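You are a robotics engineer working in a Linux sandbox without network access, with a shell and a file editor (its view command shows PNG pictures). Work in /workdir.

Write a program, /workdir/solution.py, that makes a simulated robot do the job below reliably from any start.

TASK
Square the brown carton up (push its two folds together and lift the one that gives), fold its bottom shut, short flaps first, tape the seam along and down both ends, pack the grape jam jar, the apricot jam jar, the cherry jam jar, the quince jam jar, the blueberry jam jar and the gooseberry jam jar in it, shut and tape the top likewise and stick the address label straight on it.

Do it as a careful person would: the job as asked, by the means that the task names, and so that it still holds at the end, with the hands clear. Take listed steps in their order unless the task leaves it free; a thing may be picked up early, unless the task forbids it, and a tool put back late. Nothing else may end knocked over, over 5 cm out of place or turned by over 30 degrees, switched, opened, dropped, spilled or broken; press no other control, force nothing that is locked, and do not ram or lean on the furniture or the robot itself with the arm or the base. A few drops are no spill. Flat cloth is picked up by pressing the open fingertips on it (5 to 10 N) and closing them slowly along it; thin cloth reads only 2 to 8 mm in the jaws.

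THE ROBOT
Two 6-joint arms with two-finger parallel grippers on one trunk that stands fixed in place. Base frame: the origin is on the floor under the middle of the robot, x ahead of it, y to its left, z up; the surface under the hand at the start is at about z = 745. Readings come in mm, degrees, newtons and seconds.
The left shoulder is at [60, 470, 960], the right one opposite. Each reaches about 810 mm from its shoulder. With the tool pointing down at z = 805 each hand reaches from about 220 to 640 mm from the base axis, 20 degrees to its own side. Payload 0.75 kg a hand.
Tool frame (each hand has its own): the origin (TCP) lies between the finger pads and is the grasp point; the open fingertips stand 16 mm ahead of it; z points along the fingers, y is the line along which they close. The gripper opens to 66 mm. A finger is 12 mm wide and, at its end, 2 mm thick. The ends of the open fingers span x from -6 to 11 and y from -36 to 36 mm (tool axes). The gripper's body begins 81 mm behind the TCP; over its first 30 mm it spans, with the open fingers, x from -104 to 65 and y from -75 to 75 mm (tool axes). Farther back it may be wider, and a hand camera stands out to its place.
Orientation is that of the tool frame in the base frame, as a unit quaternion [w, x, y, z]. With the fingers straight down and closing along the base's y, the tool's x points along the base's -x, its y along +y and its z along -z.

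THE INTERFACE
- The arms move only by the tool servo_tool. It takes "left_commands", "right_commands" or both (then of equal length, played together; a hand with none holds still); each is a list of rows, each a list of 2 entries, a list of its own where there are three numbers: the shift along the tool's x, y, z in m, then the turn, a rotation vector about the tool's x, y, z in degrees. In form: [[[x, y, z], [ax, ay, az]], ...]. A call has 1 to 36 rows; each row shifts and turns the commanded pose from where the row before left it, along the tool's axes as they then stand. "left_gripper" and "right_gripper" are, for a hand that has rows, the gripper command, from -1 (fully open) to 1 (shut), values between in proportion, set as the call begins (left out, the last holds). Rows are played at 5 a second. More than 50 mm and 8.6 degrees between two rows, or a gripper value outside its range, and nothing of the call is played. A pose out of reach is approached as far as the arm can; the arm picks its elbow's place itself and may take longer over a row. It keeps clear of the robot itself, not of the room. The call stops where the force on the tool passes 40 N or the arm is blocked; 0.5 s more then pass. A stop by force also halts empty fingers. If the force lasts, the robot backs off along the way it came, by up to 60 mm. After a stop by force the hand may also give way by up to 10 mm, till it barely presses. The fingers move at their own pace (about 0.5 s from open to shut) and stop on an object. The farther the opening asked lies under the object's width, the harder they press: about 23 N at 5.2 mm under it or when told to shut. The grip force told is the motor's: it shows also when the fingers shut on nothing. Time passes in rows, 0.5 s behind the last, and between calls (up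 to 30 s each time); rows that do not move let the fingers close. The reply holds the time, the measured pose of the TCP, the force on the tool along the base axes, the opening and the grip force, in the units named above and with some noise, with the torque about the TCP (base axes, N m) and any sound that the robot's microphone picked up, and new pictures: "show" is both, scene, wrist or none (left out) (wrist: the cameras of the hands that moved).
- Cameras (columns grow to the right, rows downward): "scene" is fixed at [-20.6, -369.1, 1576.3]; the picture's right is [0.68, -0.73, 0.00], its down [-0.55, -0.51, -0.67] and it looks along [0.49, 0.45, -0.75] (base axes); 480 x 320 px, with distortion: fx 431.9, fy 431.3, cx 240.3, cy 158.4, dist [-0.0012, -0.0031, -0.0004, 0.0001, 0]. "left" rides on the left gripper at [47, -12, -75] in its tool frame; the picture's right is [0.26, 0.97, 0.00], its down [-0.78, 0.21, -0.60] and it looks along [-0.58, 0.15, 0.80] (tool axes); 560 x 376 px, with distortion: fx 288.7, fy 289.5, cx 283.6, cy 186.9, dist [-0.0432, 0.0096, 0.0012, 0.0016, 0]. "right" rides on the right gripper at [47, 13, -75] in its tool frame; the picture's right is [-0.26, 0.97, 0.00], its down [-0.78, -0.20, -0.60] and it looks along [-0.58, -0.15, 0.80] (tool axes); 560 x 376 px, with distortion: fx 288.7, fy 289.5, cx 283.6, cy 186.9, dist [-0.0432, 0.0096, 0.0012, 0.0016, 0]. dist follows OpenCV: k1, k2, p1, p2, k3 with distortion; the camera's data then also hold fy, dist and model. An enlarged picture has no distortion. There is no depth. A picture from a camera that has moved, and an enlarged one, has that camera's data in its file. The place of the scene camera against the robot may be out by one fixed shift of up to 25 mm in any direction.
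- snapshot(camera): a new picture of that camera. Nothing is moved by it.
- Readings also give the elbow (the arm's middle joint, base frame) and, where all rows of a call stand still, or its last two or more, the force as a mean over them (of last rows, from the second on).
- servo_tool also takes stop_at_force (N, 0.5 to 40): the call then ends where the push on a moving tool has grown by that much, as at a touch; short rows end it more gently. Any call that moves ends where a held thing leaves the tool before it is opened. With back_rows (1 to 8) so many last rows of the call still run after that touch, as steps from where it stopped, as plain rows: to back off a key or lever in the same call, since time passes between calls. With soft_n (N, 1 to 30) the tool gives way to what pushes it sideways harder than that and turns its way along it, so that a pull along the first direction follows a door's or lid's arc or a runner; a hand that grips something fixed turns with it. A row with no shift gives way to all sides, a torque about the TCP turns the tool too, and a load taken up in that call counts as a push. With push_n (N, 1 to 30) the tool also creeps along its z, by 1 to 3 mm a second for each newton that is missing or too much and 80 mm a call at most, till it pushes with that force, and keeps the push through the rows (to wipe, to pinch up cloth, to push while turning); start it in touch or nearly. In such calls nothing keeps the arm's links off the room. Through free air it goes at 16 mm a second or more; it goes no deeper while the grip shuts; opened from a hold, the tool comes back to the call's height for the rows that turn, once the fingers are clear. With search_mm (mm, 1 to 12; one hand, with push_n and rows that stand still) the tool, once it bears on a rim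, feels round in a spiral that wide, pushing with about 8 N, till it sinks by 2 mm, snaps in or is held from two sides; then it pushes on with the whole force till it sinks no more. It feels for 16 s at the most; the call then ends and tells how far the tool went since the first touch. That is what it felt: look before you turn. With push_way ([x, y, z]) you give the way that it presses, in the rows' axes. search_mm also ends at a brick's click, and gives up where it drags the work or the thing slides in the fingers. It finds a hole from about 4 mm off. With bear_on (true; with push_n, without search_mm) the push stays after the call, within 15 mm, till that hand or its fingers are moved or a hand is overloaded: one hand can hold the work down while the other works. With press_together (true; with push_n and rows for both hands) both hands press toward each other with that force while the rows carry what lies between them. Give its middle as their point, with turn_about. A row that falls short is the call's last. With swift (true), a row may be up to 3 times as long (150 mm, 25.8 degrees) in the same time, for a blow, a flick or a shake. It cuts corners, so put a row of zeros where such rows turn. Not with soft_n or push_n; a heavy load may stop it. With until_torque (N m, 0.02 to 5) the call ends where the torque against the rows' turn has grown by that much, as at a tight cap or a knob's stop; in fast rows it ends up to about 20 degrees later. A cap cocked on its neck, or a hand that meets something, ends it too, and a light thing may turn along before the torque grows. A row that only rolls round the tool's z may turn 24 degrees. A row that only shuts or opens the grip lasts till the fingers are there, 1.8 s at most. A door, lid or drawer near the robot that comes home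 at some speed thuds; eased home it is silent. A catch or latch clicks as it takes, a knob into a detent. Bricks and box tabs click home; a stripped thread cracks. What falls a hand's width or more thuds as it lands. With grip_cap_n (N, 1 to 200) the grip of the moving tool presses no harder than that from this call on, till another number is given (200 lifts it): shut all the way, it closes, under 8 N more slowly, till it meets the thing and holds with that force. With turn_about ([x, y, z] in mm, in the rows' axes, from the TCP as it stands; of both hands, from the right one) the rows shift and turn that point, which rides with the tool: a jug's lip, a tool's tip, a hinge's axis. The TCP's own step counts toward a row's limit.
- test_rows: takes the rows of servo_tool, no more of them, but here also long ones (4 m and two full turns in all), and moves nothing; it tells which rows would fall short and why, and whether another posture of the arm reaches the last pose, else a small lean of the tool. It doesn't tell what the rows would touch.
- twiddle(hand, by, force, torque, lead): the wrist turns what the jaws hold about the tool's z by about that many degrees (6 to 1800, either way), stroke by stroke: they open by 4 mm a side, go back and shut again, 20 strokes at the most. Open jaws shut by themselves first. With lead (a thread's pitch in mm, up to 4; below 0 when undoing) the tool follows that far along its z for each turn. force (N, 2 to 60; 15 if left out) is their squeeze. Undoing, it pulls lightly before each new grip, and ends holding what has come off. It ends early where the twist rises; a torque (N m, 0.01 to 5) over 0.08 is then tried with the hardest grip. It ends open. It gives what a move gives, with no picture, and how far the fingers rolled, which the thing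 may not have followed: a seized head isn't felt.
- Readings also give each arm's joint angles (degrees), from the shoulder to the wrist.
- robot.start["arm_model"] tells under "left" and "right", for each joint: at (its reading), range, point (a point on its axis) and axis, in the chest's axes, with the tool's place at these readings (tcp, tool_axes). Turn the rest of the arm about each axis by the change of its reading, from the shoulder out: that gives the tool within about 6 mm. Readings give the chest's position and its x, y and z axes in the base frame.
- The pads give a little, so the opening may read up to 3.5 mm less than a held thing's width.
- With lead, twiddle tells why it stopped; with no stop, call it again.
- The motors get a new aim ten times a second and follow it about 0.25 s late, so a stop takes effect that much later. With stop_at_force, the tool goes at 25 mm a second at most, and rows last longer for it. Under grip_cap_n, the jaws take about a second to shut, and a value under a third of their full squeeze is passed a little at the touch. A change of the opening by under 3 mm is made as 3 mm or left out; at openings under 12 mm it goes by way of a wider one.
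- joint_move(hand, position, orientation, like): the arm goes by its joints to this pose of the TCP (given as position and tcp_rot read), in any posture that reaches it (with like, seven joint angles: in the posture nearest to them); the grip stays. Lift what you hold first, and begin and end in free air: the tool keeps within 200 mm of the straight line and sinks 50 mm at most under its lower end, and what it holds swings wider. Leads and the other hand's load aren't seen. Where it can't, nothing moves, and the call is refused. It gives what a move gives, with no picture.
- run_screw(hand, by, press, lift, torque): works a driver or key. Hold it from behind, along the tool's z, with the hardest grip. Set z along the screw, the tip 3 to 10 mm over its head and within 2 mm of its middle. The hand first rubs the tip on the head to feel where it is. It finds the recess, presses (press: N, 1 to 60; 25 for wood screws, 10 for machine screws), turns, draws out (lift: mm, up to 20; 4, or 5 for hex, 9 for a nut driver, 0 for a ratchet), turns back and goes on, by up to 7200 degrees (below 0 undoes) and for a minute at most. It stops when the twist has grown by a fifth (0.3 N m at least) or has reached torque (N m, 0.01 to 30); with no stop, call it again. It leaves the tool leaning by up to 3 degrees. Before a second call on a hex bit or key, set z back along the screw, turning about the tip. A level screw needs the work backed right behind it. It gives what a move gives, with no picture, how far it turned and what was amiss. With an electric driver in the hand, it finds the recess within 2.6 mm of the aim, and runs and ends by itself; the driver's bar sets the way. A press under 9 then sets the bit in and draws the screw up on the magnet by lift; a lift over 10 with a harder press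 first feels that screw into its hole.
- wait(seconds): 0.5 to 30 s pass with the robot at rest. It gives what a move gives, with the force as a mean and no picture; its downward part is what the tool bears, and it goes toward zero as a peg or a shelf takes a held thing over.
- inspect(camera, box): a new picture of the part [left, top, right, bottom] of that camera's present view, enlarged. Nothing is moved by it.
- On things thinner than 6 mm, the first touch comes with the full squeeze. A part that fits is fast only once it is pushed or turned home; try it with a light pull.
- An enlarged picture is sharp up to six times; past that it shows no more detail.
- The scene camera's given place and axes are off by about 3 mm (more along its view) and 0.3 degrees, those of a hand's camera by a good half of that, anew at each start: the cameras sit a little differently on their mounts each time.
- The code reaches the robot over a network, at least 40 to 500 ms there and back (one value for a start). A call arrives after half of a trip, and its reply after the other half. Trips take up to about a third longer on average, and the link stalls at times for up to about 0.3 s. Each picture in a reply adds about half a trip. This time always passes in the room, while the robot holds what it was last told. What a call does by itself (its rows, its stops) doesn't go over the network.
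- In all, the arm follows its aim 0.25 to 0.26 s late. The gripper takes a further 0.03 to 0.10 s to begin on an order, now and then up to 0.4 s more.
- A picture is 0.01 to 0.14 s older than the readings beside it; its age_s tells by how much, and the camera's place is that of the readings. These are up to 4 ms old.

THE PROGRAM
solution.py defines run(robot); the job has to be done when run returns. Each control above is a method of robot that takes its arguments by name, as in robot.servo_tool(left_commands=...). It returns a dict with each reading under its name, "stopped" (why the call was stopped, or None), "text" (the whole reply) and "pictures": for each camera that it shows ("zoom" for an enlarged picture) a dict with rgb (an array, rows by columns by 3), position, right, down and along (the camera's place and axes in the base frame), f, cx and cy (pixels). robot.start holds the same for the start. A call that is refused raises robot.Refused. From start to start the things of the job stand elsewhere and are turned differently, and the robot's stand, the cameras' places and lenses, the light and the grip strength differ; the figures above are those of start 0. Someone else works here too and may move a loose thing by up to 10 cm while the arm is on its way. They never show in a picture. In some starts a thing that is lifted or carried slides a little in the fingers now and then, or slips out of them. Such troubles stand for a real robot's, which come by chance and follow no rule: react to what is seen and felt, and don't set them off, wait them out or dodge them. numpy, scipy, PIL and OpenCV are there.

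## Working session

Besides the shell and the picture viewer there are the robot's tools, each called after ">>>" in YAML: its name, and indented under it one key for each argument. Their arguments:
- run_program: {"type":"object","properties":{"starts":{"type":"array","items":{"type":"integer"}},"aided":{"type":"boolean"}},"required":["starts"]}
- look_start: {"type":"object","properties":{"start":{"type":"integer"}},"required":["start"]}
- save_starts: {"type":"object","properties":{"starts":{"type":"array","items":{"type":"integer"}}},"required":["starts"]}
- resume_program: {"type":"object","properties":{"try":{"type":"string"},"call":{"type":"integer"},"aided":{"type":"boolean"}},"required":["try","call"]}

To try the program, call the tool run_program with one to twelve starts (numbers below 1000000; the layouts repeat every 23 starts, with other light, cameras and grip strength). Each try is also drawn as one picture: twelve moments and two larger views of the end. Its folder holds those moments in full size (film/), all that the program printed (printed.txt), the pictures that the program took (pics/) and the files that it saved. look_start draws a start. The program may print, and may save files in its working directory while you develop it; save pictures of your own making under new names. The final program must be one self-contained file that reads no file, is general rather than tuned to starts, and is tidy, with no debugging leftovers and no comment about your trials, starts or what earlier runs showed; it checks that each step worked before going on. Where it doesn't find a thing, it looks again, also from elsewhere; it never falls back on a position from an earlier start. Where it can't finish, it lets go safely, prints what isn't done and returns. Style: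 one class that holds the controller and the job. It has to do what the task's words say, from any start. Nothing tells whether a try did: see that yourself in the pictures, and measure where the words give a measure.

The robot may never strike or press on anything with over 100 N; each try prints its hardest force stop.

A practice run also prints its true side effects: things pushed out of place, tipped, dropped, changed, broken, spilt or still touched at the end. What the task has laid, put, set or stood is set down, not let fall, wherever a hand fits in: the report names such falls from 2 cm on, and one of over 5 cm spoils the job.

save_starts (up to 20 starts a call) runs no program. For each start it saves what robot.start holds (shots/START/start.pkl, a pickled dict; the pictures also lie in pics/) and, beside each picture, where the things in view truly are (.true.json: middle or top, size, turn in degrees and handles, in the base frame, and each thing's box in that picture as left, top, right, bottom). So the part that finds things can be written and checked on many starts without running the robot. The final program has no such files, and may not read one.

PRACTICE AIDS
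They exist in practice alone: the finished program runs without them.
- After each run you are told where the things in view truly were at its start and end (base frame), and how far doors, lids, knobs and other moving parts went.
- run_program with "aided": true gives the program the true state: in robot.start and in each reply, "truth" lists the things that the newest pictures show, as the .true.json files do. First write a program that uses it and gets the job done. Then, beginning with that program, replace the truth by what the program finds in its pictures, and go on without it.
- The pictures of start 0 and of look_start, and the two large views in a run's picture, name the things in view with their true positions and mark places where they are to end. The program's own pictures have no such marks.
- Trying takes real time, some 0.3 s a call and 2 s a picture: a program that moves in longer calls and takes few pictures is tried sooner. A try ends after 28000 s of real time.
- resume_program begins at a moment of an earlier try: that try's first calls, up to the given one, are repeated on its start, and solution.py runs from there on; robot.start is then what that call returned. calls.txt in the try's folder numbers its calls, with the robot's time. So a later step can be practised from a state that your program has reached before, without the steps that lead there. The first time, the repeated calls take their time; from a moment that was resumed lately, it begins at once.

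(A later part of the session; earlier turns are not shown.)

```bash
cd /workdir && cat p3_ctl.py p4_vis.py
```

```text
class Packer:
    """The controller of both arms, the camera work and the job.

    Whatever goes wrong in a step raises RuntimeError; the step is then tried anew from a fresh look.
    """

    def __init__(self, robot):
        self.robot, self.last = robot, robot.start
        self.arm = dict(AS_READ)
        self.errors = {hand: np.zeros(14) for hand in HANDS}
        self.load = {hand: NO_LOAD for hand in HANDS}
        self.command, self.q, self.slack, self.push = {}, {}, {}, {}
        self.things = {"unseen": [block((0, -900, 0), (900, 900, TABLE + 110)),
                                  block((0, -320, 0), (20, 320, 400), vec(590, 0, TABLE), rot(EY, 20))]}
        self.tint = {hand: np.zeros(2) for hand in HANDS}
        self.places, self.doubts, self.way_back = {}, {}, {}
        self.box, self.gun_home, self.seat, self.steepest, self.swerve = None, None, GRASP, -13, 0
        self.heard, self.strips, self.undone = "", [0, 0], []
        for hand in HANDS:
            self.resync(hand)

    # ------------------------------------------------------------------ arm control

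    def call(self, tool, **arguments):
        reply = getattr(self.robot, tool)(**arguments)
        if "left_position" in reply:
            self.last = reply
        self.heard += str(reply.get("heard", ""))
        return reply

    def read_pose(self, hand):
        w, x, y, z = self.last[hand + "_tcp_rot"]
        return vec(*self.last[hand + "_position"]), Rotation.from_quat([x, y, z, w]).as_matrix()

    def read_joints(self, hand):
        q = np.delete(vec(*self.last[hand + "_joint angles"]), 2)
        exact = ik(AS_READ[hand], self.read_pose(hand), q)
        return q if exact is None or abs(exact - q).max() > 1 else exact

    def measured(self, hand):
        """Where the tool truly is."""
        return fk(self.arm[hand], self.read_joints(hand) + self.errors[hand][:6])

    def aim(self, hand):
        """Where the tool was last meant to be."""
        return fk(self.arm[hand], self.q[hand])

    def lag(self, hand, spot=TIP):
        """How far a point of the tool is from where it was meant to be."""
        (p, R), (p0, R0) = self.measured(hand), self.aim(hand)
        return p + R @ spot - p0 - R0 @ spot

    def resync(self, hand):
        """Take the present pose as the commanded one, as the robot does after a stop."""
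        self.command[hand] = self.read_pose(hand)
        self.q[hand] = self.read_joints(hand) + self.errors[hand][:6]
        self.slack[hand], self.push[hand] = np.zeros(6), np.r_[0, 0, 0, TIP]

    def release(self, hand):
        """Note that the hand holds nothing any more."""
        self.load[hand] = NO_LOAD
        self.way_back.pop(hand, None)

    def motor_pose(self, hand):
        """The pose to command so that the soft joints come to their aim against gravity, friction and the push."""
        give = sag(self.arm[hand], self.q[hand], self.load[hand], self.push[hand])
        drag = (FRICTION + FRICTION_OF_LOAD * abs(give)) * self.slack[hand]
        return fk(AS_READ[hand], self.q[hand] - give + drag - self.errors[hand][:6])

    def check(self, reply, hands):
        short = [hand for hand in hands if f"{hand} hand out of reach" in reply["text"]]
        for hand in HANDS if reply["stopped"] else short:
            self.resync(hand)
        for hand in hands:
            if f"({hand} hand): the held thing left" in (reply["stopped"] or ""):
                self.release(hand)
        if reply["stopped"] or short:
            raise RuntimeError(reply["stopped"] or f"the {short[0]} hand fell short")

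    def play(self, paths, grips=None, pushes=None, **options):
        """Move the hands through their lists of poses together, and let them come to rest.

        On the way each hand's push goes over to the one given: a force and, if not the fingertips, its place.
        """
        count, plans = max(len(poses) for poses in paths.values()), {}
        for hand, poses in paths.items():
            angles = follow(self.arm[hand], poses, self.q[hand])
            if angles is None or margin(angles - self.errors[hand][:6]) < 1.5:
                raise RuntimeError(f"the {hand} hand can't reach its place")
            angles = [self.q[hand], *angles] + [angles[-1]] * (count + 2 - len(poses))
            slack, old, plans[hand] = self.slack[hand], self.push[hand], []
            new = np.r_[(pushes or {}).get(hand, old), TIP][:6]
            for k, (before, q) in enumerate(zip(angles, angles[1:])):
                slack = np.clip(slack + (q - before) / 0.15, -1, 1)
                plans[hand].append((q, slack, old + (new - old) * min(1, (k + 1) / count)))
            plans[hand].append((angles[-1], np.zeros(6), new))
        for first in range(0, count + 3, 36):
            arguments = dict(options)
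            for hand, plan in plans.items():
                rows = arguments[hand + "_commands"] = []
                for self.q[hand], self.slack[hand], self.push[hand] in plan[first:first + 36]:
                    (p0, R0), (p, R) = self.command[hand], self.motor_pose(hand)
                    share = 1 / max(1, np.linalg.norm(p - p0) / 49, np.linalg.norm(rotvec(R0.T @ R)) / 8.5)
                    shift, turn = share * (p - p0), share * rotvec(R0.T @ R)
                    rows.append([(shift @ R0 / 1000).tolist(), turn.tolist()])
                    self.command[hand] = p0 + shift, R0 @ rot(turn)
                if hand in (grips or {}):
                    arguments[hand + "_gripper"] = float(1 - np.clip(grips[hand], 0, 66) / 33)
            self.check(self.call("servo_tool", **arguments), paths)

    def move(self, hand, *waypoints, step=20.0, turn=6.0, about=TIP, grip=None, push=None, **options):
        poses = line(self.aim(hand), waypoints or [self.aim(hand)] * 2, step, turn, about)
        self.play({hand: poses}, None if grip is None else {hand: grip},
                  None if push is None else {hand: np.r_[push, about]}, **options)

    def move_both(self, makers, *keys, step=12.0, grip=None, pushes=None):
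        """Both hands go in step through the poses that their makers give for the keys."""
        paths = {hand: [self.aim(hand)] for hand in HANDS}
        for key in keys:
            legs = {hand: line(paths[hand][-1], [makers[hand](*key)], step) for hand in HANDS}
            count = max(len(leg) for leg in legs.values())
            for hand, leg in legs.items():
                (p0, R0), (p, R) = paths[hand][-1], leg[-1]
                paths[hand] += [tips_at((p0 + R0 @ TIP) * (1 - t) + (p + R @ TIP) * t, R0 @ rot(rotvec(R0.T @ R), t))
                                for t in np.arange(1, count + 1) / count]
        self.play({hand: poses[1:] for hand, poses in paths.items()},
                  None if grip is None else dict.fromkeys(HANDS, grip), pushes)

    def shift(self, hand, by, **options):
        self.move(hand, moved(self.aim(hand), by), **options)

    def grip(self, hand, width, **options):
        self.move(hand, grip=width, **options)
        return self.last[hand + "_gripper_width"]

    def settle(self, hand, within=1.2):
        """In free air, close up on the aim."""
        for _ in range(4):
            if np.linalg.norm(self.lag(hand)) < within:
                return
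            error = self.q[hand] - self.read_joints(hand) - self.errors[hand][:6]
            self.slack[hand] = np.sign(error) * (abs(error) * LEVERS > within / 4)
            self.play({hand: [self.aim(hand)]})

    def bear(self, hand, force, spot=TIP, most=12.0):
        """Press with the force, and tell how far from the aim the surface was met; the aim goes there."""
        way, total = unit(force), 0.0
        self.move(hand, push=force, about=spot)
        for _ in range(3):
            further = np.clip(total + self.lag(hand, spot) @ way, -most, most) - total
            if abs(further) < 1.5:
                break
            self.shift(hand, further * way, step=3)
            total += further
        return total * way

    def glide(self, hand, q):
        """Take a load gently to these joint angles, if the wrist needn't go straight on the way."""
        start = self.q[hand]
        if not self.load[hand][0] or min(start[4] * np.sign(q[4]), abs(q[4])) < 12:
            return False
        shares = (1 - cos(np.linspace(0, 180, 4 + int((abs(q - start) * LEVERS).max() / 13)))) / 2
        self.play({hand: [fk(self.arm[hand], start + share * (q - start)) for share in shares[1:]]})
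        return True

    def swing(self, hand, q):
        """Go straight to these joint angles, by the joints, unless the tool would stray so far that the robot wouldn't."""
        before = self.q[hand]
        way = np.array([fk(self.arm[hand], between)[0] for between in np.linspace(before, q, 13)])
        if np.linalg.norm(way - np.linspace(way[0], way[-1], 13), axis=1).max() > 170 or way[:, 2].min() < way[::12, 2].min() - 40:
            return False
        self.q[hand], self.slack[hand], self.push[hand] = q, np.zeros(6), np.r_[0, 0, 0, TIP]
        position, axes = self.motor_pose(hand)
        x, y, z, w = Rotation.from_matrix(axes).as_quat().tolist()
        try:
            reply = self.call("joint_move", hand=hand, position=position.tolist(), orientation=[w, x, y, z],
                              like=np.insert(q - self.errors[hand][:6], 2, 0).tolist())
        except self.robot.Refused:
            self.q[hand] = before
            return False
        self.command[hand] = position, axes
        self.check(reply, [hand])
        if abs(self.read_joints(hand) + self.errors[hand][:6] - q).max() > 15:
            self.q[hand] = ik(self.arm[hand], self.aim(hand), self.read_joints(hand))
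            raise RuntimeError(f"the {hand} arm came into another posture")
        return True

    # ------------------------------------------------------------------ planning

    def fixed(self, *but):
        """Blocks round everything on the table but the carton and the things named."""
        return [PLATFORM] + [b for name, blocks in self.things.items() if name not in but for b in blocks]

    def other_arm(self, hand):
        other = HANDS[hand == "left"]
        return arm_blocks(self.arm[other], self.q[other])

    def around(self, hand):
        """Blocks round all that a hand has to keep clear of on its way."""
        return self.fixed() + self.other_arm(hand) + ([] if self.box is None else plates(self.box))

    def suits(self, hand, poses, blocks=None, width=66.0, q=None):
        """How well a path suits the arm (below 0: not at all), and its joint angles in the best posture."""
        arm = self.arm[hand]
        if any(ik(arm, pose) is None for pose in poses):
            return -999.0, None
        poses = line(poses[0], poses, 35, 12)
        firsts = [ik(arm, poses[0], flip=flip) for flip in (0, 1)] if q is None else [q]
        angles = max((follow(arm, poses, first) for first in firsts), key=comfort)
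        value, blocks = comfort(angles), self.fixed() if blocks is None else blocks
        if value > -15 and blocks:
            value = min(value, min(clearance(arm, q, blocks, width) for q in angles) - 3)
        return value, angles

    def choose(self, hand, maker, options, keys, blocks=None, width=66.0, enough=10):
        """The maker of poses bound to the option that suits the arm at the keys, and how well it does."""
        def score(option):
            return self.suits(hand, [maker(*option, *key) for key in keys], blocks, width)[0]

        option, value = best(options, score, enough)
        self.note("choose", hand, round(value), option)
        return partial(maker, *option or ()), value

    def plan(self, hand, *arguments, **options):
        maker, value = self.choose(hand, *arguments, **options)
        if value < -8:
            raise RuntimeError(f"the {hand} hand has no room")
        return maker

    def room(self, hand, q, blocks):
        """The distance of the arm and its load from the blocks."""
        room, points = clearance(self.arm[hand], q, blocks), self.load[hand][2]
        if len(points):
            p, R = fk(self.arm[hand], q)
            room = min(room, gaps(p + points @ R.T, blocks).min())
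        return room

    def route(self, hand, goal, wide=30):
        """Joint angles by way of which the arm gets to the goal through free air, if it can with so wide a berth."""
        arm, start = self.arm[hand], self.q[hand]
        blocks = self.around(hand) + [TABLE_TOP]
        ends = [(q, self.room(hand, q, blocks)) for q in (start, goal)]

        def free(a, b):
            return all(self.room(hand, q, blocks) >= min(wide, *[room - 3 + abs(q - end).max() / 2 for end, room in ends])
                       for q in np.linspace(a, b, 3 + int(abs(b - a).max() / 3))[1:-1])

        def exits(q):
            pose = fk(arm, q)
            ways = [ik(arm, moved(backed(pose, back), up * EZ), q)
                    for up, back in ((70, 0), (50, 50), (0, 80), (150, 0), (130, 80))]
            return [[]] + [[way] for way in ways if margin(way) > 6 and free(q, way)]

        if free(start, goal):
            return [goal]
        random = np.random.default_rng(0)
        pairs = sorted(product(exits(start), exits(goal)), key=lambda pair: len(pair[0] + pair[1]))
        for attempt in range(len(pairs) + 400):
            (out, back), between = pairs[attempt % len(pairs)], []
            if attempt >= len(pairs):
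                share = random.random(6) if attempt % 2 else random.random()
                q = start + (goal - start) * share + random.normal([0, -15, -10, 0, 0, 0], [15, 15, 15, 20, 20, 20])
                if margin(q) < 8 or abs(q[4]) < 12 or q[2] < 30 or self.room(hand, q, blocks) < wide:
                    continue
                between = [q]
            legs = (out or [start]) + between + (back or [goal])
            if all(free(a, b) for a, b in zip(legs, legs[1:])):
                return out + between + back + [goal]
        if wide > 6:
            return self.route(hand, goal, wide - 12)
        raise RuntimeError(f"the {hand} arm finds no free way")

    def go(self, hand, *poses):
        """Travel through free air to the first pose, in the posture that suits all of them best."""
        value, angles = self.suits(hand, poses, [])
        if value < -10:
            raise RuntimeError(f"the {hand} hand can't reach its place")
        legs = self.route(hand, angles[0])
        while legs:
            if self.glide(hand, legs[0]) or self.swing(hand, legs[0]):
                legs.pop(0)
            elif abs(legs[0] - self.q[hand]).max() > 8:
                halts = [self.q[hand] + share * (legs[0] - self.q[hand]) for share in (0.5, 0.35, 0.65)]
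                legs.insert(0, best(halts, lambda q: abs(q[4]))[0])
            else:
                raise RuntimeError(f"the {hand} arm finds no free way")

    def go_both(self, makers, keys):
        for hand in HANDS:
            self.go(hand, *[makers[hand](*key) for key in keys])

    def park(self, hand):
        """Take the hand aside, to where its camera overlooks the middle of the table."""
        pose = looking(hand, vec(350, 0, TABLE + 80), 78 * SIDE[hand], 45, 520)
        if np.linalg.norm(self.aim(hand)[0] - pose[0]) > 20:
            self.go(hand, pose)
        if self.last[hand + "_gripper_width"] < 60:
            self.grip(hand, 66)

    # ------------------------------------------------------------------ cameras

    def view(self, hand):
        """A new picture of a hand's camera, with the camera put where it truly is."""
        picture = self.call("snapshot", camera=hand)["pictures"][hand]
        axes = Rotation.from_matrix(np.c_[picture["right"], picture["down"], picture["along"]]).as_matrix()
        p, R = self.read_pose(hand)
        view = {key: picture[key] for key in ("rgb", "f", "fy", "cx", "cy", "dist")}
        view.update(hand=hand, q=self.read_joints(hand), in_tool=((picture["position"] - p) @ R, R.T @ axes),
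                    tool=self.measured(hand), arm=self.other_arm(hand), tint=self.tint[hand],
                    clear=clear_of_fingers(picture["rgb"]))
        view["C"], view["R"] = camera_pose(view, self.errors[hand])
        return view

    def survey(self):
        """Pictures of the whole table from both hands, in varied postures."""
        stations = [(350, 420, 1070, 0, 15, 0), (420, 560, 1080, 75, 8, 0), (340, 240, 1060, 25, 15, 0),
                    (330, 190, 1050, 95, 0, 0), (250, 310, 960, 110, 30, -40), (430, 140, 920, 0, -20, -30),
                    (290, 20, 1030, -10, 40, 50), (400, 40, 980, -80, 40, 50), (280, 290, 1040, -30, 40, 30)]
        views = []
        for hand in HANDS:
            self.park(hand)
        for hand, s in SIDE.items():
            for x, y, z, yaw, pitch, roll in stations:
                self.go(hand, (vec(x, -s * y, z), down(s * yaw, pitch, s * roll)))
                views.append(self.view(hand))
            self.park(hand)
        return views

    def calibrate(self, views, pairs, rays, blocks=()):
        """Find the errors of both arms and their cameras that make all views agree.

        The marks that the pairs of rays go to lie on the table or on top of the blocks.
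        """
        spread = np.tile([2, 0.4, 0.4, 3, 3, 3, 1.8, 1.8, 1.8, 0.18, 0.18, 0.18, 0.2, 0.2], 2)

        def on_table(x):
            errors = dict(zip(HANDS, x.reshape(2, -1)))
            C, R = (np.array(a)[pairs] for a in zip(*[camera_pose(view, errors[view["hand"]]) for view in views]))
            ways = np.einsum("nkij,nkj->nki", R, rays)
            ways /= -ways[..., 2:]
            return C + ways * (C[..., 2:] - TABLE), ways

        def misfit(x):
            gap, parallax = (a[:, 0, :2] - a[:, 1, :2] for a in on_table(x))
            return (gap - heights[:, None] * parallax).ravel()

        x, heights = np.concatenate([self.errors[hand] for hand in HANDS]), np.zeros(len(pairs))
        places, ways = on_table(x)
        for height in np.arange(0, 78, 0.5) if blocks else ():
            heights[gaps((places - height * ways).mean(1), blocks) <= 0.25] = height
        for scale in (4, 2, 1.5, 1, 1, 1, 1) if blocks else (30, 15, 8, 5, 4, 3, 3):
            r = misfit(x)
            J = np.array([misfit(x + d) - r for d in np.eye(len(x)) * 1e-3]).T / 1e-3
            weighted = J.T * (0.1 / (scale**2 + (r * r).reshape(-1, 2).sum(1).repeat(2)))
            x = x - np.linalg.solve(weighted @ J + np.diag(spread**-2), weighted @ r + x / spread**2)
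        self.note("calibrated", len(pairs), np.median(abs(misfit(x))).round(2), x.reshape(2, -1).round(2).tolist())
        if blocks and np.median(abs(misfit(x))) > 1.2:
            raise RuntimeError("the pictures don't agree")
        for hand, errors in zip(HANDS, x.reshape(2, -1)):
            self.q[hand] = self.q[hand] + (errors - self.errors[hand])[:6]
            self.errors[hand], self.arm[hand] = errors, arm_at(hand, errors[12:])
        for view in views:
            view["C"], view["R"] = camera_pose(view, self.errors[view["hand"]])

    def look(self, hand, target, yaw, rises=(60, 70, 50), distances=(340, 300, 400)):
        """A view of the target from about this direction, as near to it as suits the arm."""
        options = [(target, yaw + turn, rise, distance) for turn in (0, 20, -20, 40, -40, 70, -70)
                   for distance in distances for rise in rises]
        self.go(hand, self.plan(hand, partial(looking, hand), options, [()], self.around(hand))())
        if self.last[hand + "_gripper_width"] < 60:
            self.grip(hand, 66)
        return self.view(hand)

    def put(self, name, place):
        self.places[name], self.things[name] = place, bulk(name, place)

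    def sight(self, name, views, guess, span, turns=(0,), spread=(10, 10, 6), lead=None, least=0.33):
        """Search the views for a thing round the guess, and tell whether it was found."""
        taken = [place for other, place in self.places.items() if other != name and {name, other} <= set(JARS)]
        place, support = locate(views, *LOOKS[name], guess, spread, span, turns, lead=lead, taken=taken)
        self.note_sight(name, place, support)
        if borne_out(support) > least:
            self.put(name, place)
        return borne_out(support) > least

    def sight_all(self, views):
        """Search the survey for all things, each in its part of the table; lids least like the card come first."""
        self.places, missing = {}, []
        for name in sorted(JARS, key=lambda name: -abs(HUES[name][0] - HUES["apricot"][0])):
            guess = np.mean([*self.places.values()] or [vec(440, 330, LID_LEVEL)], 0)
            if not self.sight(name, views, guess, 290 - 25 * len(self.places), spread=(10, 10, 0)):
                missing.append(name)
        missing += [name for name, x, y, span, turns in (("tape gun", 330, -450, 200, range(-40, 41, 8)),
                                                         ("label", 480, -260, 200, range(-60, 61, 10)))
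                    if not self.sight(name, [view for view in views if view["hand"] == "right"], vec(x, y, 0), span, turns)]
        if missing:
            raise RuntimeError("not to be seen: " + ", ".join(missing))
        jars = np.array([self.places[name][:2] for name in JARS])
        guess = vec(*np.median(jars, 0), yaw_of(np.linalg.svd(jars - jars.mean(0))[2][0]))
        if not self.sight("board", views, guess, 40, range(-30, 31, 10)):
            self.put("board", guess)
        if not self.sight("leaflet", views[::2], vec(630, 0, 0), 120, range(-24, 25, 6), (20, 20, 8)):
            self.put("leaflet", vec(590, 0, 0))
        flat, _ = locate(views[2::3] + views[6::9], "card", plates, carton(400, 0, 0, 90, 2), FLAT_SPREAD, 170,
                         range(-90, 90, 8))
        self.box = max((flat, changed(flat, yaw=wrap(flat[2] + 180))), key=partial(slots_in, views))

    def find_things(self):
        """Survey the table, calibrate the arms on its grain, and find everything on it."""
        views = self.survey()
        marks = common_marks(views)
        self.calibrate(views, *marks)
        for hand in HANDS:
            self.tint[hand][:] = table_tint([view for view in views if view["hand"] == hand])
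        self.sight_all(views)
        self.calibrate(views, *marks, self.fixed("tape gun", "leaflet", "unseen")[1:] + plates(self.box))
        self.sight_all(views)
        self.things.pop("unseen", None)
        self.find_carton()

    def find(self, hand, name, yaw, aside=(0, 0, 0), least=0.33, **options):
        """Look at a thing, and from elsewhere too, until it is seen twice at one place."""
        views = []
        for turn, span, turned in ((0, 110, 32), (50, 110, 32), (-50, 160, 64), (0, 220, 96), (50, 220, 96)):
            before, turns = self.places[name], (0,) if name in JARS else range(-turned, turned + 1, 8)
            views.append(self.look(hand, vec(*before[:2], TABLE + 60) + aside, yaw + turn, **options))
            seen = self.sight(name, views[-2:], before, span, turns, lead=1, least=least)
            if seen and abs(self.places[name] - before).max() < 7:
                return
        raise RuntimeError(f"the {name} isn't to be seen")

    def find_jar(self, name):
        """Look from several sides at a jar that may have fallen, until its state is found twice alike."""
        state, views = vec(*self.places[name][:2], 0, TABLE, 0), []
        taken = [self.places[other] for other in JARS if other != name]
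        for turn, distance in ((0, 400), (60, 300), (-60, 300), (100, 280), (-100, 280), (0, 260)):
            target = vec(*state[:2], TABLE + 30)
            yaw = yaw_of(target - self.arm["left"][1]) + turn
            views.append(self.look("left", target, yaw, (48, 58, 68), (distance, distance + 50)))
            before, (state, support) = state, locate_jar(views[-4:], name, state, 200, taken)
            self.note_jar(name, views, state, support)
            if borne_out(support) < 0.33:
                state = before
            elif len(views) > 2 and np.linalg.norm(jar_middle(state) - jar_middle(before)) < 7 and state[4] == before[4]:
                self.put(name, jar_middle(state) + JAR_HEIGHT / 2 * EZ)
                return state
        raise RuntimeError(f"the {name} jam jar isn't to be seen")

    def find_carton(self, *guesses, hands=HANDS, thorough=False):
        """Look at the carton, which should be near one of these states; if it isn't, look from more sides and search."""
        guesses = guesses or [self.box]
        self.box = guesses[0]
        for hand in hands:
            self.park(hand)
        views, others = [self.view(hand) for hand in hands], self.fixed("leaflet")[1:]
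        found = fit_carton(views, guesses, others)
        if (thorough or borne_out(found[1]) < 0.55 or abs(found[0] - self.box)[:2].max() > 45
                or min(abs(found[0] - guess)[5:9].max() for guess in guesses) > 30):
            self.box = changed(found[0], upper=guesses[0][5:9])
            for hand in hands:
                views.append(self.look(hand, carton_pose(self.box)[0], 45 * SIDE[hand], (55, 45), (450, 400)))
                self.park(hand)
            found = fit_carton(views, [self.box, found[0], *guesses], others)
        if borne_out(found[1]) < 0.52:
            found = likeliest([found, fit_carton(views, postures(found[0]), others, 170, range(-180, 180, 10))], 15)
        self.note_box(views, guesses, *found)
        if borne_out(found[1]) < 0.38:
            self.box = guesses[0]
            raise RuntimeError("the carton isn't to be seen")
        self.box = plainest(found[0])
        if self.box[4] < 15:
            ways = [changed(self.box, yaw=wrap(self.box[2] + turn)) for turn in (0, 180)]
            self.box = max(ways, key=lambda way: slots_in(views, way) + 0.1 * cos(way[2] - guesses[0][2]))

    def check_place(self, name, before, place, support, least=0.37, within=7):
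        """Have a thing looked for that doesn't seem to be at its place, unless it has just been found there again."""
        doubted = self.doubts.pop(name, before + 99)
        if abs(place - before)[:3].max() < within and (support - least).sum() > -0.5:
            return place
        if abs(doubted - before)[:3].max() < 5:
            return before
        self.doubts[name] = before
        raise RuntimeError(f"the {name} isn't where it was")

    def confirm(self, *hands, within=7):
        """Just before a touch: the carton's state, if it is still where it was seen."""
        views, flat = [self.view(hand) for hand in hands or HANDS], self.box[4] <= 15
        spread = FLAT_SPREAD if flat else carton_spread(self.box)
        found = locate(views, "card", plates, self.box, spread, 110, (0, -12, 12), self.fixed("leaflet")[1:], 8)
        self.note_box(views, [self.box], *found)
        return self.check_place("carton", self.box, *found, 0.25, 13 if flat else within)

    def confirm_thing(self, hand, name):
        """Likewise for another thing."""
        found = fit([self.view(hand)], *LOOKS[name], self.places[name], (5, 5, 0.5) if name in JARS else (2, 2, 2))
        self.note_sight(name, *found)
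        return self.check_place(name, self.places[name], *found)
```

```bash
cd /workdir && sed -n 1,520p p5_job.py
```

```text
    # ------------------------------------------------------------------ setting the carton up

    def site(self, points, x, y, enough=40):
        """How good the best place near this one is, where the points that belong to it keep clear of everything, and it."""
        places = [(x + dx, y + dy) for dx in range(-10, 21, 5) for dy in range(-120, 36, 5)]
        return max((min(gaps(points(place), self.fixed()).min(), enough) - 0.2 * np.linalg.norm(place - vec(x, y)), place)
                   for place in places)

    def at_work(self, state):
        """The carton upright where both hands have room to work on it, and the right arm can run the gun along it."""
        def placed(place):
            return changed(state, place, WORK_YAW + place[1] / 10, 0)

        def points(place):
            return np.r_[outline(placed(place)), skin([block((-135, -32, 0), (140, 32, 60), *carton_pose(placed(place)))])]

        return placed(self.site(points, 335, 10, 14)[1])

    def opening(self, state):
        """The side from which a hand hooks the flat in this state, its poses and the pinning hand's, and how well they suit."""
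        def planned(side):
            hooks, pins = HANDS[::side]
            hook, hook_room = self.choose(hooks, partial(hooking, side), product((-35, -15), (45, 55, 65)),
                                          [(state, 0, 10), (state, 0), (state, 40), (state, 90)])
            if min(hook_room, room) < -10:
                return side, None, None, min(hook_room, room) - 20
            options = product((-80, -95), (47, 41, 36), (0, -10, 10, -20, 20, -30, 30), (1, -1))
            pin, pin_room = self.choose(pins, partial(pinning, side, state), options,
                                        [(134, 30), (131, 0), (104, 0)], self.fixed() + [rising], 0, 7)
            return side, hook, pin, min(room, hook_room + 4, pin_room)

        room = 2 * gaps(outline(state), self.fixed()).min()
        rising = block((-170, -110, 70), (170, 110, 140), ground(state)[0], rot(EZ, state[2]))
        return max(map(planned, (1, -1)), key=lambda found: found[-1])

    def lay_out(self):
        """Slide the flat to where both hands can work on it, its folds near and far."""
        def score(state):
            value = self.opening(state)[-1]
            return min(value, self.standing_up(opened(state), upright)[1]) if value > -15 else value

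        def as_goal(state):
            value = score(state)
            if value > -15:
                for hand in HANDS:
                    value = min(value, 6 + best(ALONGS, partial(self.room_to_squeeze, state, hand, 90), 4)[1])
            return value

        upright = self.standing(opened(self.box)[4])
        places = [changed(self.box, vec(x, y) + 170 * heading(yaw)[:2], yaw)
                  for x, y, yaw in product((198, 212), range(-95, 96, 10), range(-15, 16, 5))]
        places.sort(key=lambda state: abs(abs(state[1]) - 55) + 3 * abs(state[2] - 4 * np.sign(state[1]))
                    + abs(state[0] - 368) + 0.3 * abs(state[1] - self.box[1]))
        goal, value = best(places, as_goal, enough=7)
        for slides in range(7):
            self.note("GOAL", goal[:3], round(value))
            room = score(self.box) if abs(wrap(self.box[2])) < 20 else -99
            if room > min(3, value - 3) - 1.5 * slides:
                return
            if not self.slide(goal):
                if room > -8:
                    return
                places = [state for state in places if abs(state - goal).max() > 12]
                goal, value = best(places, as_goal, enough=7)
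        raise RuntimeError("the flat carton won't slide into place")

    def room_to_squeeze(self, state, hand, facing, along):
        return best((-1, 1), lambda roll: self.suits(hand, [squeezing(hand, facing, along, roll, state, 6)])[0])[1]

    def way_to_slide(self, goal):
        """Search for a way to slide the flat to the goal; gives the first grip on it and the states that it passes."""
        start, cell = self.box, vec(14, 14, 8)
        target = np.round(np.r_[goal[:2] - start[:2], wrap(goal[2] - start[2])] / cell)
        grips = [(facing, left, right) for facing in (0, 90, 180, 270) for left in ALONGS
                 for right in (left, left - 34, left + 34) if max(abs(left), abs(right)) < (136 if facing % 180 else 75)]

        def state(node):
            return goal if all(node == target) else start + np.r_[cell * node, np.zeros(10)]

        @cache
        def free(node):
            return gaps(outline(state(node)), self.fixed()).min()

        @cache
        def fits(node, hand, facing, along):
            return self.room_to_squeeze(state(node), hand, facing, along)

        def room(node, grip):
            if free(node) < min(3, free((0, 0, 0)), free(tuple(target))) or sin(state(node)[2] + grip[0]) < 0.1:
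                return -99
            return min(max(free(node), 0), *[fits(node, hand, grip[0], along) for hand, along in zip(HANDS, grip[1:])])

        queue, seen = [(0, 0, (((0, 0, 0), grip),)) for grip in grips], set()
        while queue and len(seen) < 30000:
            _, cost, way = heappop(queue)
            node, grip = way[-1]
            if way[-1] in seen or seen.add(way[-1]) or room(node, grip) < -4:
                continue
            if all(node == target):
                leg = [state(node) for node, _ in takewhile(lambda part: part[1] == way[0][1], way)]
                self.note("WAY", len(seen), round(cost), [(state(n)[:3].round().tolist(), g) for (n, g), (_, h) in zip(way, way[1:] + ((0, 0),)) if g != h])
                return way[0][1], leg[1:] or leg
            cost += max(0, 8 - room(node, grip)) / 3 + abs(grip[1] - grip[2]) / 200
            moves = [(tuple(a + b for a, b in zip(node, by)), grip, np.linalg.norm(by))
                     for by in product((-1, 0, 1), repeat=3)]
            for near, other, length in moves + [(node, other, 6) for other in grips if node != (0, 0, 0)]:
                heappush(queue, (cost + length + 3 * np.linalg.norm(near - target), cost + length, (*way, (near, other))))
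        return None, []

    def slide(self, goal):
        """Squeeze the flat between both hands, and slide it as far toward the goal as one grip allows, if any does."""
        start, (grip, path) = self.box, self.way_to_slide(goal)
        for count in range(len(path), 0, -1):
            path = path[:count]
            found = [self.choose(hand, partial(squeezing, hand, grip[0], along), [(-1,), (1,)],
                                 [(state, 6) for state in (start, *path)]) for hand, along in zip(HANDS, grip[1:])]
            if min(value for _, value in found) > -6:
                break
        else:
            return False
        hands = {hand: maker for hand, (maker, _) in zip(HANDS, found)}
        self.go_both(hands, [(start, 10, 40), (path[-1],)])
        self.confirm()

        def squeeze(state, force):
            return {hand: SIDE[hand] * force * heading(state[2] + grip[0]) for hand in HANDS}

        self.move_both(hands, (start, 9, 12), (start, 9), grip=66, step=8)
        self.move_both(hands, (start, -2), step=2, pushes=squeeze(start, 7))
        self.move_both(hands, *[(state, -2) for state in path], step=8, pushes=squeeze(path[-1], 7))
        self.move_both(hands, (path[-1], 8), step=3, pushes=squeeze(start, 0))
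        self.move_both(hands, (path[-1], 15, 50))
        self.find_carton(path[-1], start)
        return True

    def open_up(self):
        """Pin the flat's lower side down, push the far fold against the pin and lift it."""
        self.lay_out()
        flat, (_, u, v) = self.box, ground(self.box)
        side, hooking_at, pin = self.opening(flat)[:3]
        (hooks, pins), pull, hook = HANDS[::side], unit(u + 0.28 * side * v), partial(hooking_at, flat)
        self.note("PIN", side, pin.args[2:])
        self.go(pins, pin(134, 30), pin(104, 0))
        self.go(hooks, moved(hook(0, 10), 40 * EZ), hook(90))
        self.confirm()
        self.move(pins, pin(131, 8), grip=0)
        self.move(pins, pin(131, -7), step=2)
        level = self.lag(pins)[2] - 7
        self.note("table", round(level, 1))
        self.move(pins, pin(133, level + 5.5), pin(124, level + 5.5), step=2)
        self.settle(pins, 1)
        self.move(pins, pin(114, level + 5.5), pin(111, level + 3), pin(108, level - 1), step=2)
        self.note("landed", round(self.lag(pins)[2] - 1, 1))
        self.move(pins, pin(108, level + 2), push=-10 * EZ)
        hook = partial(hooking_at, self.confirm(hooks))
        self.move(hooks, moved(hook(0, 10), 12 * EZ), hook(0, 10), step=4, grip=66)
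        self.move(hooks, hook(0), step=3, push=-4 * pull)
        self.move(hooks, hook(6), hook(12), step=4)
        self.note_state()
        self.move(pins, pin(104, level + 2), step=3, push=4 * side * v - 10 * EZ)
        self.play({hand: [self.aim(hand)] * 3 for hand in HANDS}, pushes={pins: 5 * pull - 25 * EZ, hooks: -10 * pull})
        self.move(hooks, hook(18, 0, 136), hook(25, 0, 136), step=4)
        self.note_state()
        self.move(hooks, *[hook(angle, 3, 130) for angle in range(30, 91, 5)], step=12)
        self.note_state()
        self.move(hooks, *[hook(angle, 3, 130) for angle in range(85, 34, -5)], hook(35, 25), step=15, push=0 * EZ)
        self.move(pins, pin(104, level + 10), pin(134, 30), push=0 * EZ)
        self.find_carton(opened(flat), flat)
        if self.box[4] < 25:
            raise RuntimeError("the carton stays flat")

    def standing(self, skew):
        """The tube upright with its folds left and right, where it has room to swing as it lands and to be squeezed."""
        def sited(line):
            tube, *squeezed = [carton(0, 0, line - diagonal(angle)[1], 0, angle) for angle in (skew, 90, 135)]
            points = outline(*squeezed, *[changed(tube, swing * ground(tube)[2][:2]) for swing in (-35, 0, 35)])
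            value, place = self.site(lambda place: points + vec(*place, 0), 345, 40, 30)
            return value - 0.3 * abs(line - 90), changed(tube, place)

        return max(map(sited, (90, 80, 100, 72)), key=lambda found: found[0])[1]

    def standing_up(self, lying, end):
        """The right hand's poses that stand the lying tube up, and how well they suit."""
        option, value = best(product((-65, -80), (0, -15, 15), (25, 35), (1, -1)),
                             lambda o: self.suits("right", carrying(lying, end, 90, 2, *o))[0])
        return option and carrying(lying, end, 90, 2, *option), value

    def pinch(self, hand):
        if not 0.8 < self.grip(hand, 0) < 9:
            raise RuntimeError("the jaws missed the flap")

    def carry(self, hand, poses, end):
        """Take the carton by a flap and set it down in another state."""
        if not poses:
            raise RuntimeError(f"the {hand} hand can't reach the flap")
        self.go(hand, *poses)
        self.confirm()
        self.move(hand, poses[1], step=15, grip=66)
        self.pinch(hand)
        self.way_back[hand] = partial(self.retrace, hand, poses[1:-1])
        self.move(hand, *poses[2:-2])
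        self.release(hand)
        self.move(hand, poses[-2], step=3)
        self.shift(hand, max(0, self.lag(hand)[2] - 5) * EZ)
        self.note_state()
        self.grip(hand, 30)
        self.move(hand, poses[-1])
        self.find_carton(end, self.box)

    def turn_to(self, place, yaw):
        """Lift the upright carton a little by a long flap, and set it down at this place and yaw, or halfway there."""
        start = self.box
        turns = sorted((wrap(yaw - start[2]), wrap(yaw + 180 - start[2])), key=abs)
        options = [(hand, changed(start, place, start[2] + share * turn), 35, flap, along, lean, 0, roll)
                   for share in (1, 0.5) for turn in turns if abs(turn) < 125 for lean in (0, 15, -15)
                   for along in (0, -40, 40) for hand in HANDS for flap in (2, 0) for roll in (1, -1)]
        (hand, *option), _ = best(options, lambda o: self.suits(o[0], carrying(start, *o[1:]))[0], 6)
        self.note("TURN", hand, option[0][:3], option[1:], round(_))
        self.carry(hand, carrying(start, *option), option[0])

    def square_up(self):
        """Squeeze the two folds toward each other, farther each time, until the tube springs back square.

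        Half-open jaws centre the folds; a sharp fold would jam deep in them, so it is pushed with narrow ones.
        """
        def room(hand):
            poses = [cradling(hand, self.box, *key) for key in ((self.box[4], 70), (self.box[4],), (150,))]
            return self.suits(hand, poses)[0]

        farthest = 142
        for _ in range(8):
            tube, skew = self.box, self.box[4]
            if skew > 85:
                return
            if abs(fold_line(tube) - 90) > 25 or min(map(room, HANDS)) < -5:
                upright = self.standing(skew)
                self.turn_to(upright[:2], upright[2])
                continue
            hands = {hand: partial(cradling, hand, tube) for hand in HANDS}
            width, end = (26, farthest) if skew > 57 else (np.interp(skew, (28, 52), (8, 15)), 108)
            self.go_both(hands, [(skew, 70), (skew,), (150,)])
            self.confirm()
            self.move_both(hands, (skew, 10), grip=60, step=15)
            self.move_both(hands, (skew, 7), grip=26)
            self.move_both(hands, (skew, 9, width), step=5)
            self.move_both(hands, (skew, 9, width), grip=width)
            self.move_both(hands, (skew, 0, width), step=4)
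            self.move_both(hands, *[(angle, -4, width) for angle in np.linspace(skew, end, 12)], step=10)
            self.note_state()
            self.call("wait", seconds=6)
            self.move_both(hands, *[(angle, 0, width) for angle in np.linspace(end, skew, 8)], (skew, 30), step=10)
            sprung = 65 if end < farthest else 90
            self.find_carton(changed(tube, yaw=tube[2] + diagonal(skew)[1] - diagonal(sprung)[1], skew=sprung), tube)
            farthest += 5 * (skew > 57)
        raise RuntimeError("the carton won't stay square")

    def clasp(self, hands, path, steps):
        """Take the carton between both hands by its end walls, and let it go again; the path's keys are for `tipping`."""
        self.go_both(hands, path)
        self.confirm()
        legs = [(path[1:2], 12, 0), (path[2:3], 2, 7), *[(path[a:b], step, 7) for a, b, step in steps],
                (path[-2:-1], 1, 0), (path[-1:], 12, 0)]
        for keys, step, force in legs:
            self.move_both(hands, *keys, step=step, grip=66,
                           pushes={hand: -SIDE[hand] * force * heading(keys[0][1]) for hand in HANDS})
            self.note_state()

    def shove(self, place, yaw):
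        """Slide the upright carton between both hands to this place and yaw, or part of the way."""
        M = self.upright()[0] + 10 * EZ
        way = np.r_[place - M[:2], 0, wrap(yaw - self.box[2])]

        def keys(share, swing):
            points = [(M + t * way[:3], self.box[2] + t * way[3], swing) for t in np.linspace(0, share, 5)]
            (start, *first), (end, *last) = points[0], points[-1]
            return [(start + 40 * EZ, *first, 35), (start, *first, 8), *[(*point, 0) for point in points],
                    (end, *last, 5), (end + 40 * EZ, *last, 35)]

        def planned(*option):
            return {hand: self.choose(hand, partial(tipping, hand), [(1,), (-1,)], keys(*option)) for hand in HANDS}

        option, value = best(product((1, 0.5), (0, -20, 20, -40, 40)),
                             lambda option: min(found[1] for found in planned(*option).values()), 3)
        self.note("SHOVE", way, option, round(value))
        if value < -8:
            raise RuntimeError("the hands have no room round the carton")
        self.clasp({hand: found[0] for hand, found in planned(*option).items()}, keys(*option), [(3, 7, 5)])
        self.find_carton(changed(self.box, M[:2] + option[0] * way[:2], self.box[2] + option[0] * way[3]), self.box)

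    def centre(self, loaded=False, slack=1.7):
        """Bring the upright carton to where both hands and the tape gun have room."""
        for _ in range(3):
            goal, light = self.at_work(self.box), not loaded and max(self.box[5], self.box[7]) < 15
            off = max(np.linalg.norm(self.box[:2] - goal[:2]) / 11, abs(wrap(2 * (self.box[2] - goal[2]))) / 4)
            if off < slack:
                return
            (self.turn_to if light else self.shove)(goal[:2], goal[2])

    def set_up(self):
        """From whatever state the flat carton has got to, make it a square tube that stands on its flaps."""
        if self.box[4] < 25:
            self.open_up()
        if self.box[3] > 45:
            upright = self.standing(self.box[4])
            poses, value = self.standing_up(self.box, upright)
            self.note("STAND", upright[:3], round(value))
            self.carry("right", poses if value > -8 else None, upright)
        if self.box[3] > 45:
            raise RuntimeError("the carton doesn't stand")
        self.square_up()
        self.centre(slack=1)

    # ------------------------------------------------------------------ flaps

    def upright(self):
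        """The upright carton's middle, and the ways along it (away from the robot) and across it."""
        if abs(wrap(self.box[2] - WORK_YAW)) > 90:
            self.box = np.r_[self.box[:2], wrap(self.box[2] + 180), self.box[3:5],
                             np.roll(self.box[5:].reshape(2, 4), 2, 1).ravel()]
        return carton_pose(self.box)[0], *ground(self.box)[1:]

    def roll_flap(self, flap, farthest, rest):
        """Take a flap in the jaws, roll it to an angle and let it go at another; unlike a push, that shifts nothing."""
        self.upright()
        first, blocks = self.box[5 + flap], self.fixed() + plates(self.box)[5 - flap % 2:8:2]

        def rolling(hand, along, lean, roll, angle, back=0):
            return backed(pinching(self.box, flap, angle, 25, along, lean, roll), back)

        def score(option):
            poses = [rolling(*option, *key) for key in ((first, 70), (first,), ((first + farthest) / 2,), (farthest,))]
            return self.suits(option[0], poses, blocks, 30)[0]

        option, value = best(product(HANDS[::1 if flap > 1 else -1], (0, 15, -15), (0, 10, -10, 20, -20), (1, -1)), score, 6)
        self.note("ROLL", option, round(value))
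        hand, roll = option[0], partial(rolling, *option)
        self.go(hand, roll(first, 70), roll(farthest))
        self.confirm()
        self.move(hand, roll(first), step=15, grip=44)
        self.pinch(hand)
        self.move(hand, *map(roll, np.linspace(first, farthest, 10)), push=-6 * EZ)
        self.note_state()
        self.move(hand, *map(roll, np.linspace(farthest, rest, 4)[1:]), push=0 * EZ)
        self.grip(hand, 30)
        self.move(hand, roll(rest - 2, 75))
        self.find_carton(changed(self.box, upper=np.where(np.arange(4) == flap, rest, self.box[5:9])))

    def crease_short_flaps(self, deepest):
        """Fold each short flap in beyond level while the other hand backs the carton, and let it spring back."""
        for flap in (0, 2, 1, 3):
            self.upright()
            if flap % 2 == 0 and self.box[5 + flap] > 18:
                self.roll_flap(flap, -35, -10)
            if flap % 2 and self.box[5 + flap] < 15:
                self.roll_flap(flap, 48, 24)
        M, u, _ = self.upright()
        first = {"left": self.box[8], "right": self.box[6]}
        options = list(product((20, 30), (0, 10, -10, 20, -20, 30, -30), (1, -1)))
        hands = {hand: self.plan(hand, partial(folding, M, -SIDE[hand] * u, False, 44, 0), options,
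                                 [(first[hand], 95, 18), (0, 15), (45, 50), (90, 50), (deepest, 50)]) for hand in HANDS}
        for hand in HANDS:
            self.go(hand, hands[hand](first[hand], 95, 18), hands[hand](90, 50))
        self.confirm(within=13)
        self.play({hand: line(self.aim(hand), [hands[hand](first[hand], 55, out) for out in (18, 4)], 12)
                   for hand in HANDS}, dict.fromkeys(HANDS, 44))
        for hand in HANDS:
            sweep = [hands[hand](angle, 54) for angle in np.linspace(first[hand], deepest, 9)]
            self.move(hand, *sweep, *sweep[:1:-1], step=12)
        self.move_both(hands, (20, 95, 10))
        self.find_carton(changed(self.box, upper=(self.box[5], 55, self.box[7], 55)))
        if min(self.box[6], self.box[8]) < 30:
            raise RuntimeError("a short flap stays up")

    def hold_short_flaps(self):
        """The open right hand holds both short flaps down, one under each finger; returns its pose over them."""
        M, u, v = self.upright()
        left = partial(folding, M, u, False, 0, 20, 35, 0, 1)
        right = partial(folding, M, -u, False, 66, 15, 0, -14, -1)
        self.go("left", left(20, 85), left(90, 42))
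        self.go("right", right(30, 90), right(92, 66), moved(right(92, 67), 60 * EZ))
        self.confirm()
        self.move("left", left(45, 50), left(70, 44), left(93, 42), step=12, grip=0)
        self.move("right", right(35, 55), right(45, 52), right(70, 52), right(92, 54), step=12, grip=66)
        self.move("right", moved(right(92, 69), -3 * EZ), step=5, push=-6 * EZ - 2 * u)
        goal = self.aim("right")
        for _ in range(3):
            short = (self.measured("right")[0] - goal[0]) @ u
            if short > 2:
                self.shift("right", -0.8 * short * u, step=3)
        self.move("left", left(70, 44), left(45, 50), left(10, 95, 10), step=12)
        self.box = changed(self.box, upper=(self.box[5], 90, self.box[7], 90))
        self.note_state()
        return moved(right(92, 67), 70 * EZ)

    def start_long_flap(self, empty):
        """The left hand folds its long flap over the short ones; gives the poses by which it lets go again.

        The empty carton would slide away from a push, so there the jaws take the flap and roll it.
        """
        (M, _, v), beside = self.upright(), self.fixed() + self.other_arm("left")
        if empty:
            roll = self.plan("left", lambda along, lean, roll, angle: pinching(self.box, 2, angle, 16, along, lean, roll),
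                             product((-70, -55), (55, 45), (1, -1)), [(0,), (25,), (45,)], beside)
            self.go("left", backed(roll(0), 70), roll(65))
            self.move("left", roll(0), step=15, grip=40)
            self.pinch("left")
            self.move("left", *map(roll, range(5, 46, 5)), push=-8 * EZ)
            return [roll(55), roll(65)], [roll(55), roll(45), roll(35)], backed(roll(30), 70)
        push = self.plan("left", partial(creeping, M, -v), product((-60, -75), (50, 35, 65), (-1, 1)),
                         [(0, 95, 25), (0, 58), (48, 52), (65, 52)], beside, 0)
        self.go("left", push(0, 95, 25), push(65, 52))
        self.move("left", push(0, 62, 20), step=12, grip=0)
        self.move("left", *[push(angle, 60) for angle in (0, 8, 15, 22, 30)], push(40, 55), push(48, 52), step=8)
        return [push(65, 52)], [push(45, 55), push(25, 60)], push(10, 95, 10)

    def shut_flaps(self, empty):
        """Shut the upper flaps, short ones first; the left hand ends astride the seam and holds them."""
        fresh = (self.box[5:9] < (25, 45, 25, 45)).any()
        if fresh:
            self.crease_short_flaps(115 if empty else 106)
            above = self.hold_short_flaps()
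            onward, back, away = self.start_long_flap(empty)
            self.note("LONG", self.lag("left"), self.last["left_gripper_width"])
            if np.linalg.norm(self.lag("left")) > 16 or self.last["left_gripper_width"] > 10:
                raise RuntimeError("a short flap is in the long one's way")
            self.move("right", above, step=12, push=0 * EZ)
            self.move("left", *onward, step=8, push=-12 * EZ * empty)
            self.box = changed(self.box, upper=(self.box[5], 90, 65, 90))
            self.note_state()
        M, u, v = self.upright()

        def pushing(middle, side, roll, angle, radius, out=0):
            return folding(M, v, True, 0, np.interp(angle, (60, 90), (middle, -45)), 30, side, roll, angle, radius, out)

        right = self.plan("right", pushing, product((15, 0, -15), (0, 10, -10, 20, -20, 30, -30), (-1, 1)),
                          [(0, 95, 30), (0, 50), (45, 50), (90, 50)], self.fixed() + self.other_arm("right"), 0)
        self.go("right", right(0, 95, 30), right(90, 50))
        self.move("right", right(0, 60, 20), step=12, grip=0)
        self.move("right", *[right(angle, 61) for angle in (0, 8, 15, 22, 30)], right(45, 55), right(60, 52), step=8)
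        self.note_state()
        self.move("right", right(75, 50), right(90, 48), step=8, push=-15 * EZ)
        self.note_state()
        if fresh:
            self.move("left", *back, step=8, push=0 * EZ)
            self.grip("left", 30)
            self.move("left", away)
        self.box = changed(self.box, upper=(85, 90, 32, 90))
        self.note_state()

        def astride(along, side, roll, angle, radius, out=0):
            return creeping(M, -v, along, side, roll, angle, radius, out - 33, 0)

        left = self.plan("left", astride, product((-15, -25), (50, 40, 60), (-1, 1)), [(0, 100, 5), (30, 52), (90, 38)],
                         self.fixed() + self.other_arm("left"))
        self.go("left", left(0, 100, 5), left(90, 38))
        self.grip("left", 66)
        self.move("left", left(10, 55), left(30, 52), left(45, 48), left(60, 44), step=10)
        self.move("left", left(75, 41), left(90, 38), step=6, push=-25 * EZ)
        self.note_state()
        if abs(self.lag("left")[2]) > 8:
            raise RuntimeError("the flaps don't lie flat")
        self.move("right", right(70, 55), moved(right(60, 55), 60 * EZ - 50 * v), step=12, push=0 * EZ)
        self.find_carton(changed(self.box, upper=SHUT), changed(self.box, upper=(52, 85, 85, 85)), hands=["right"])
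        if not is_shut(self.box):
            raise RuntimeError("a flap has sprung open")

    # ------------------------------------------------------------------ tape

    def holding_gun(self, place, axes, spot=np.zeros(3)):
        """The right hand's pose that has this spot of the gun at the place, and the gun's axes so."""
        point, R = seat_of(self.seat)
        return place + axes @ (point - spot), axes @ R

    def resting_gun(self, place, height=0, nose=0):
        """The pose that holds the gun at or above a place; with its nose up, the wrist keeps from going straight."""
        return self.holding_gun(vec(*place[:2], GUN_LEVEL + height), rot(EZ, place[2]) @ rot(EY, -nose))

    def taping(self, along, height, tilt, shift=0):
        """The pose that has the gun's roller so far along the seam from its middle, and so high above it.

        A steep gun leans a little aside, to keep the wrist from going straight.
        """
        (M, u, _), tilt = self.upright(), min(tilt, self.steepest)
        place = M + along * u + (HINGE[0] + BOARD / 2 + height) * EZ + shift
        axes = rot(u, np.interp(tilt, (-19, -13), (0, -4))) @ gun_axes(rot(EZ, self.swerve) @ u, tilt)
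        return self.holding_gun(place, axes, ROLLER)

    def plan_taping(self):
        """Turn the gun a little off the seam's line, or hold it less steep, if the arm can't get round otherwise."""
        def score(option):
            self.steepest, self.swerve = option
            return self.suits("right", [self.taping(*key) for key in TAPE_WAY], [])[0]

        option, value = best(product((-13, -15, -17, -19), sorted(range(-6, 7), key=abs)), score, 0)
        self.note("SWERVE", option, round(value))
        if value < -8:
            raise RuntimeError("the carton stands out of the tape gun's reach")
        self.steepest, self.swerve = option

    def take_gun(self):
        """Take the tape gun by its handle, and hold it ready beyond the carton's far end."""
        yaw = self.places["tape gun"][2]
        self.find("right", "tape gun", yaw, 80 * heading(yaw) - 30 * EZ, rises=(75, 66), distances=(320, 350))
        self.seat, place = GRASP, self.places["tape gun"]
        pose = self.resting_gun(place)
        self.go("right", ahead(backed(pose, 70)), pose)
        self.move("right", ahead(backed(pose, 35)), grip=56)
        self.confirm_thing("right", "tape gun")
        self.settle("right", 1.5)
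        self.move("right", pose, step=10)
        if not 14 < self.grip("right", 0) < 28:
            raise RuntimeError("the jaws missed the tape gun")
        self.things.pop("tape gun")
        self.gun_home = self.gun_home or tuple(place)
        self.way_back["right"] = self.put_gun
        self.bear_gun(GRASP + vec(-1, 0, 1.5))
        self.shift("right", 30 * EZ, step=6)
        self.move("right", ahead(self.resting_gun(place, 70, 18)), step=12, turn=3)
        self.check_gun()
```

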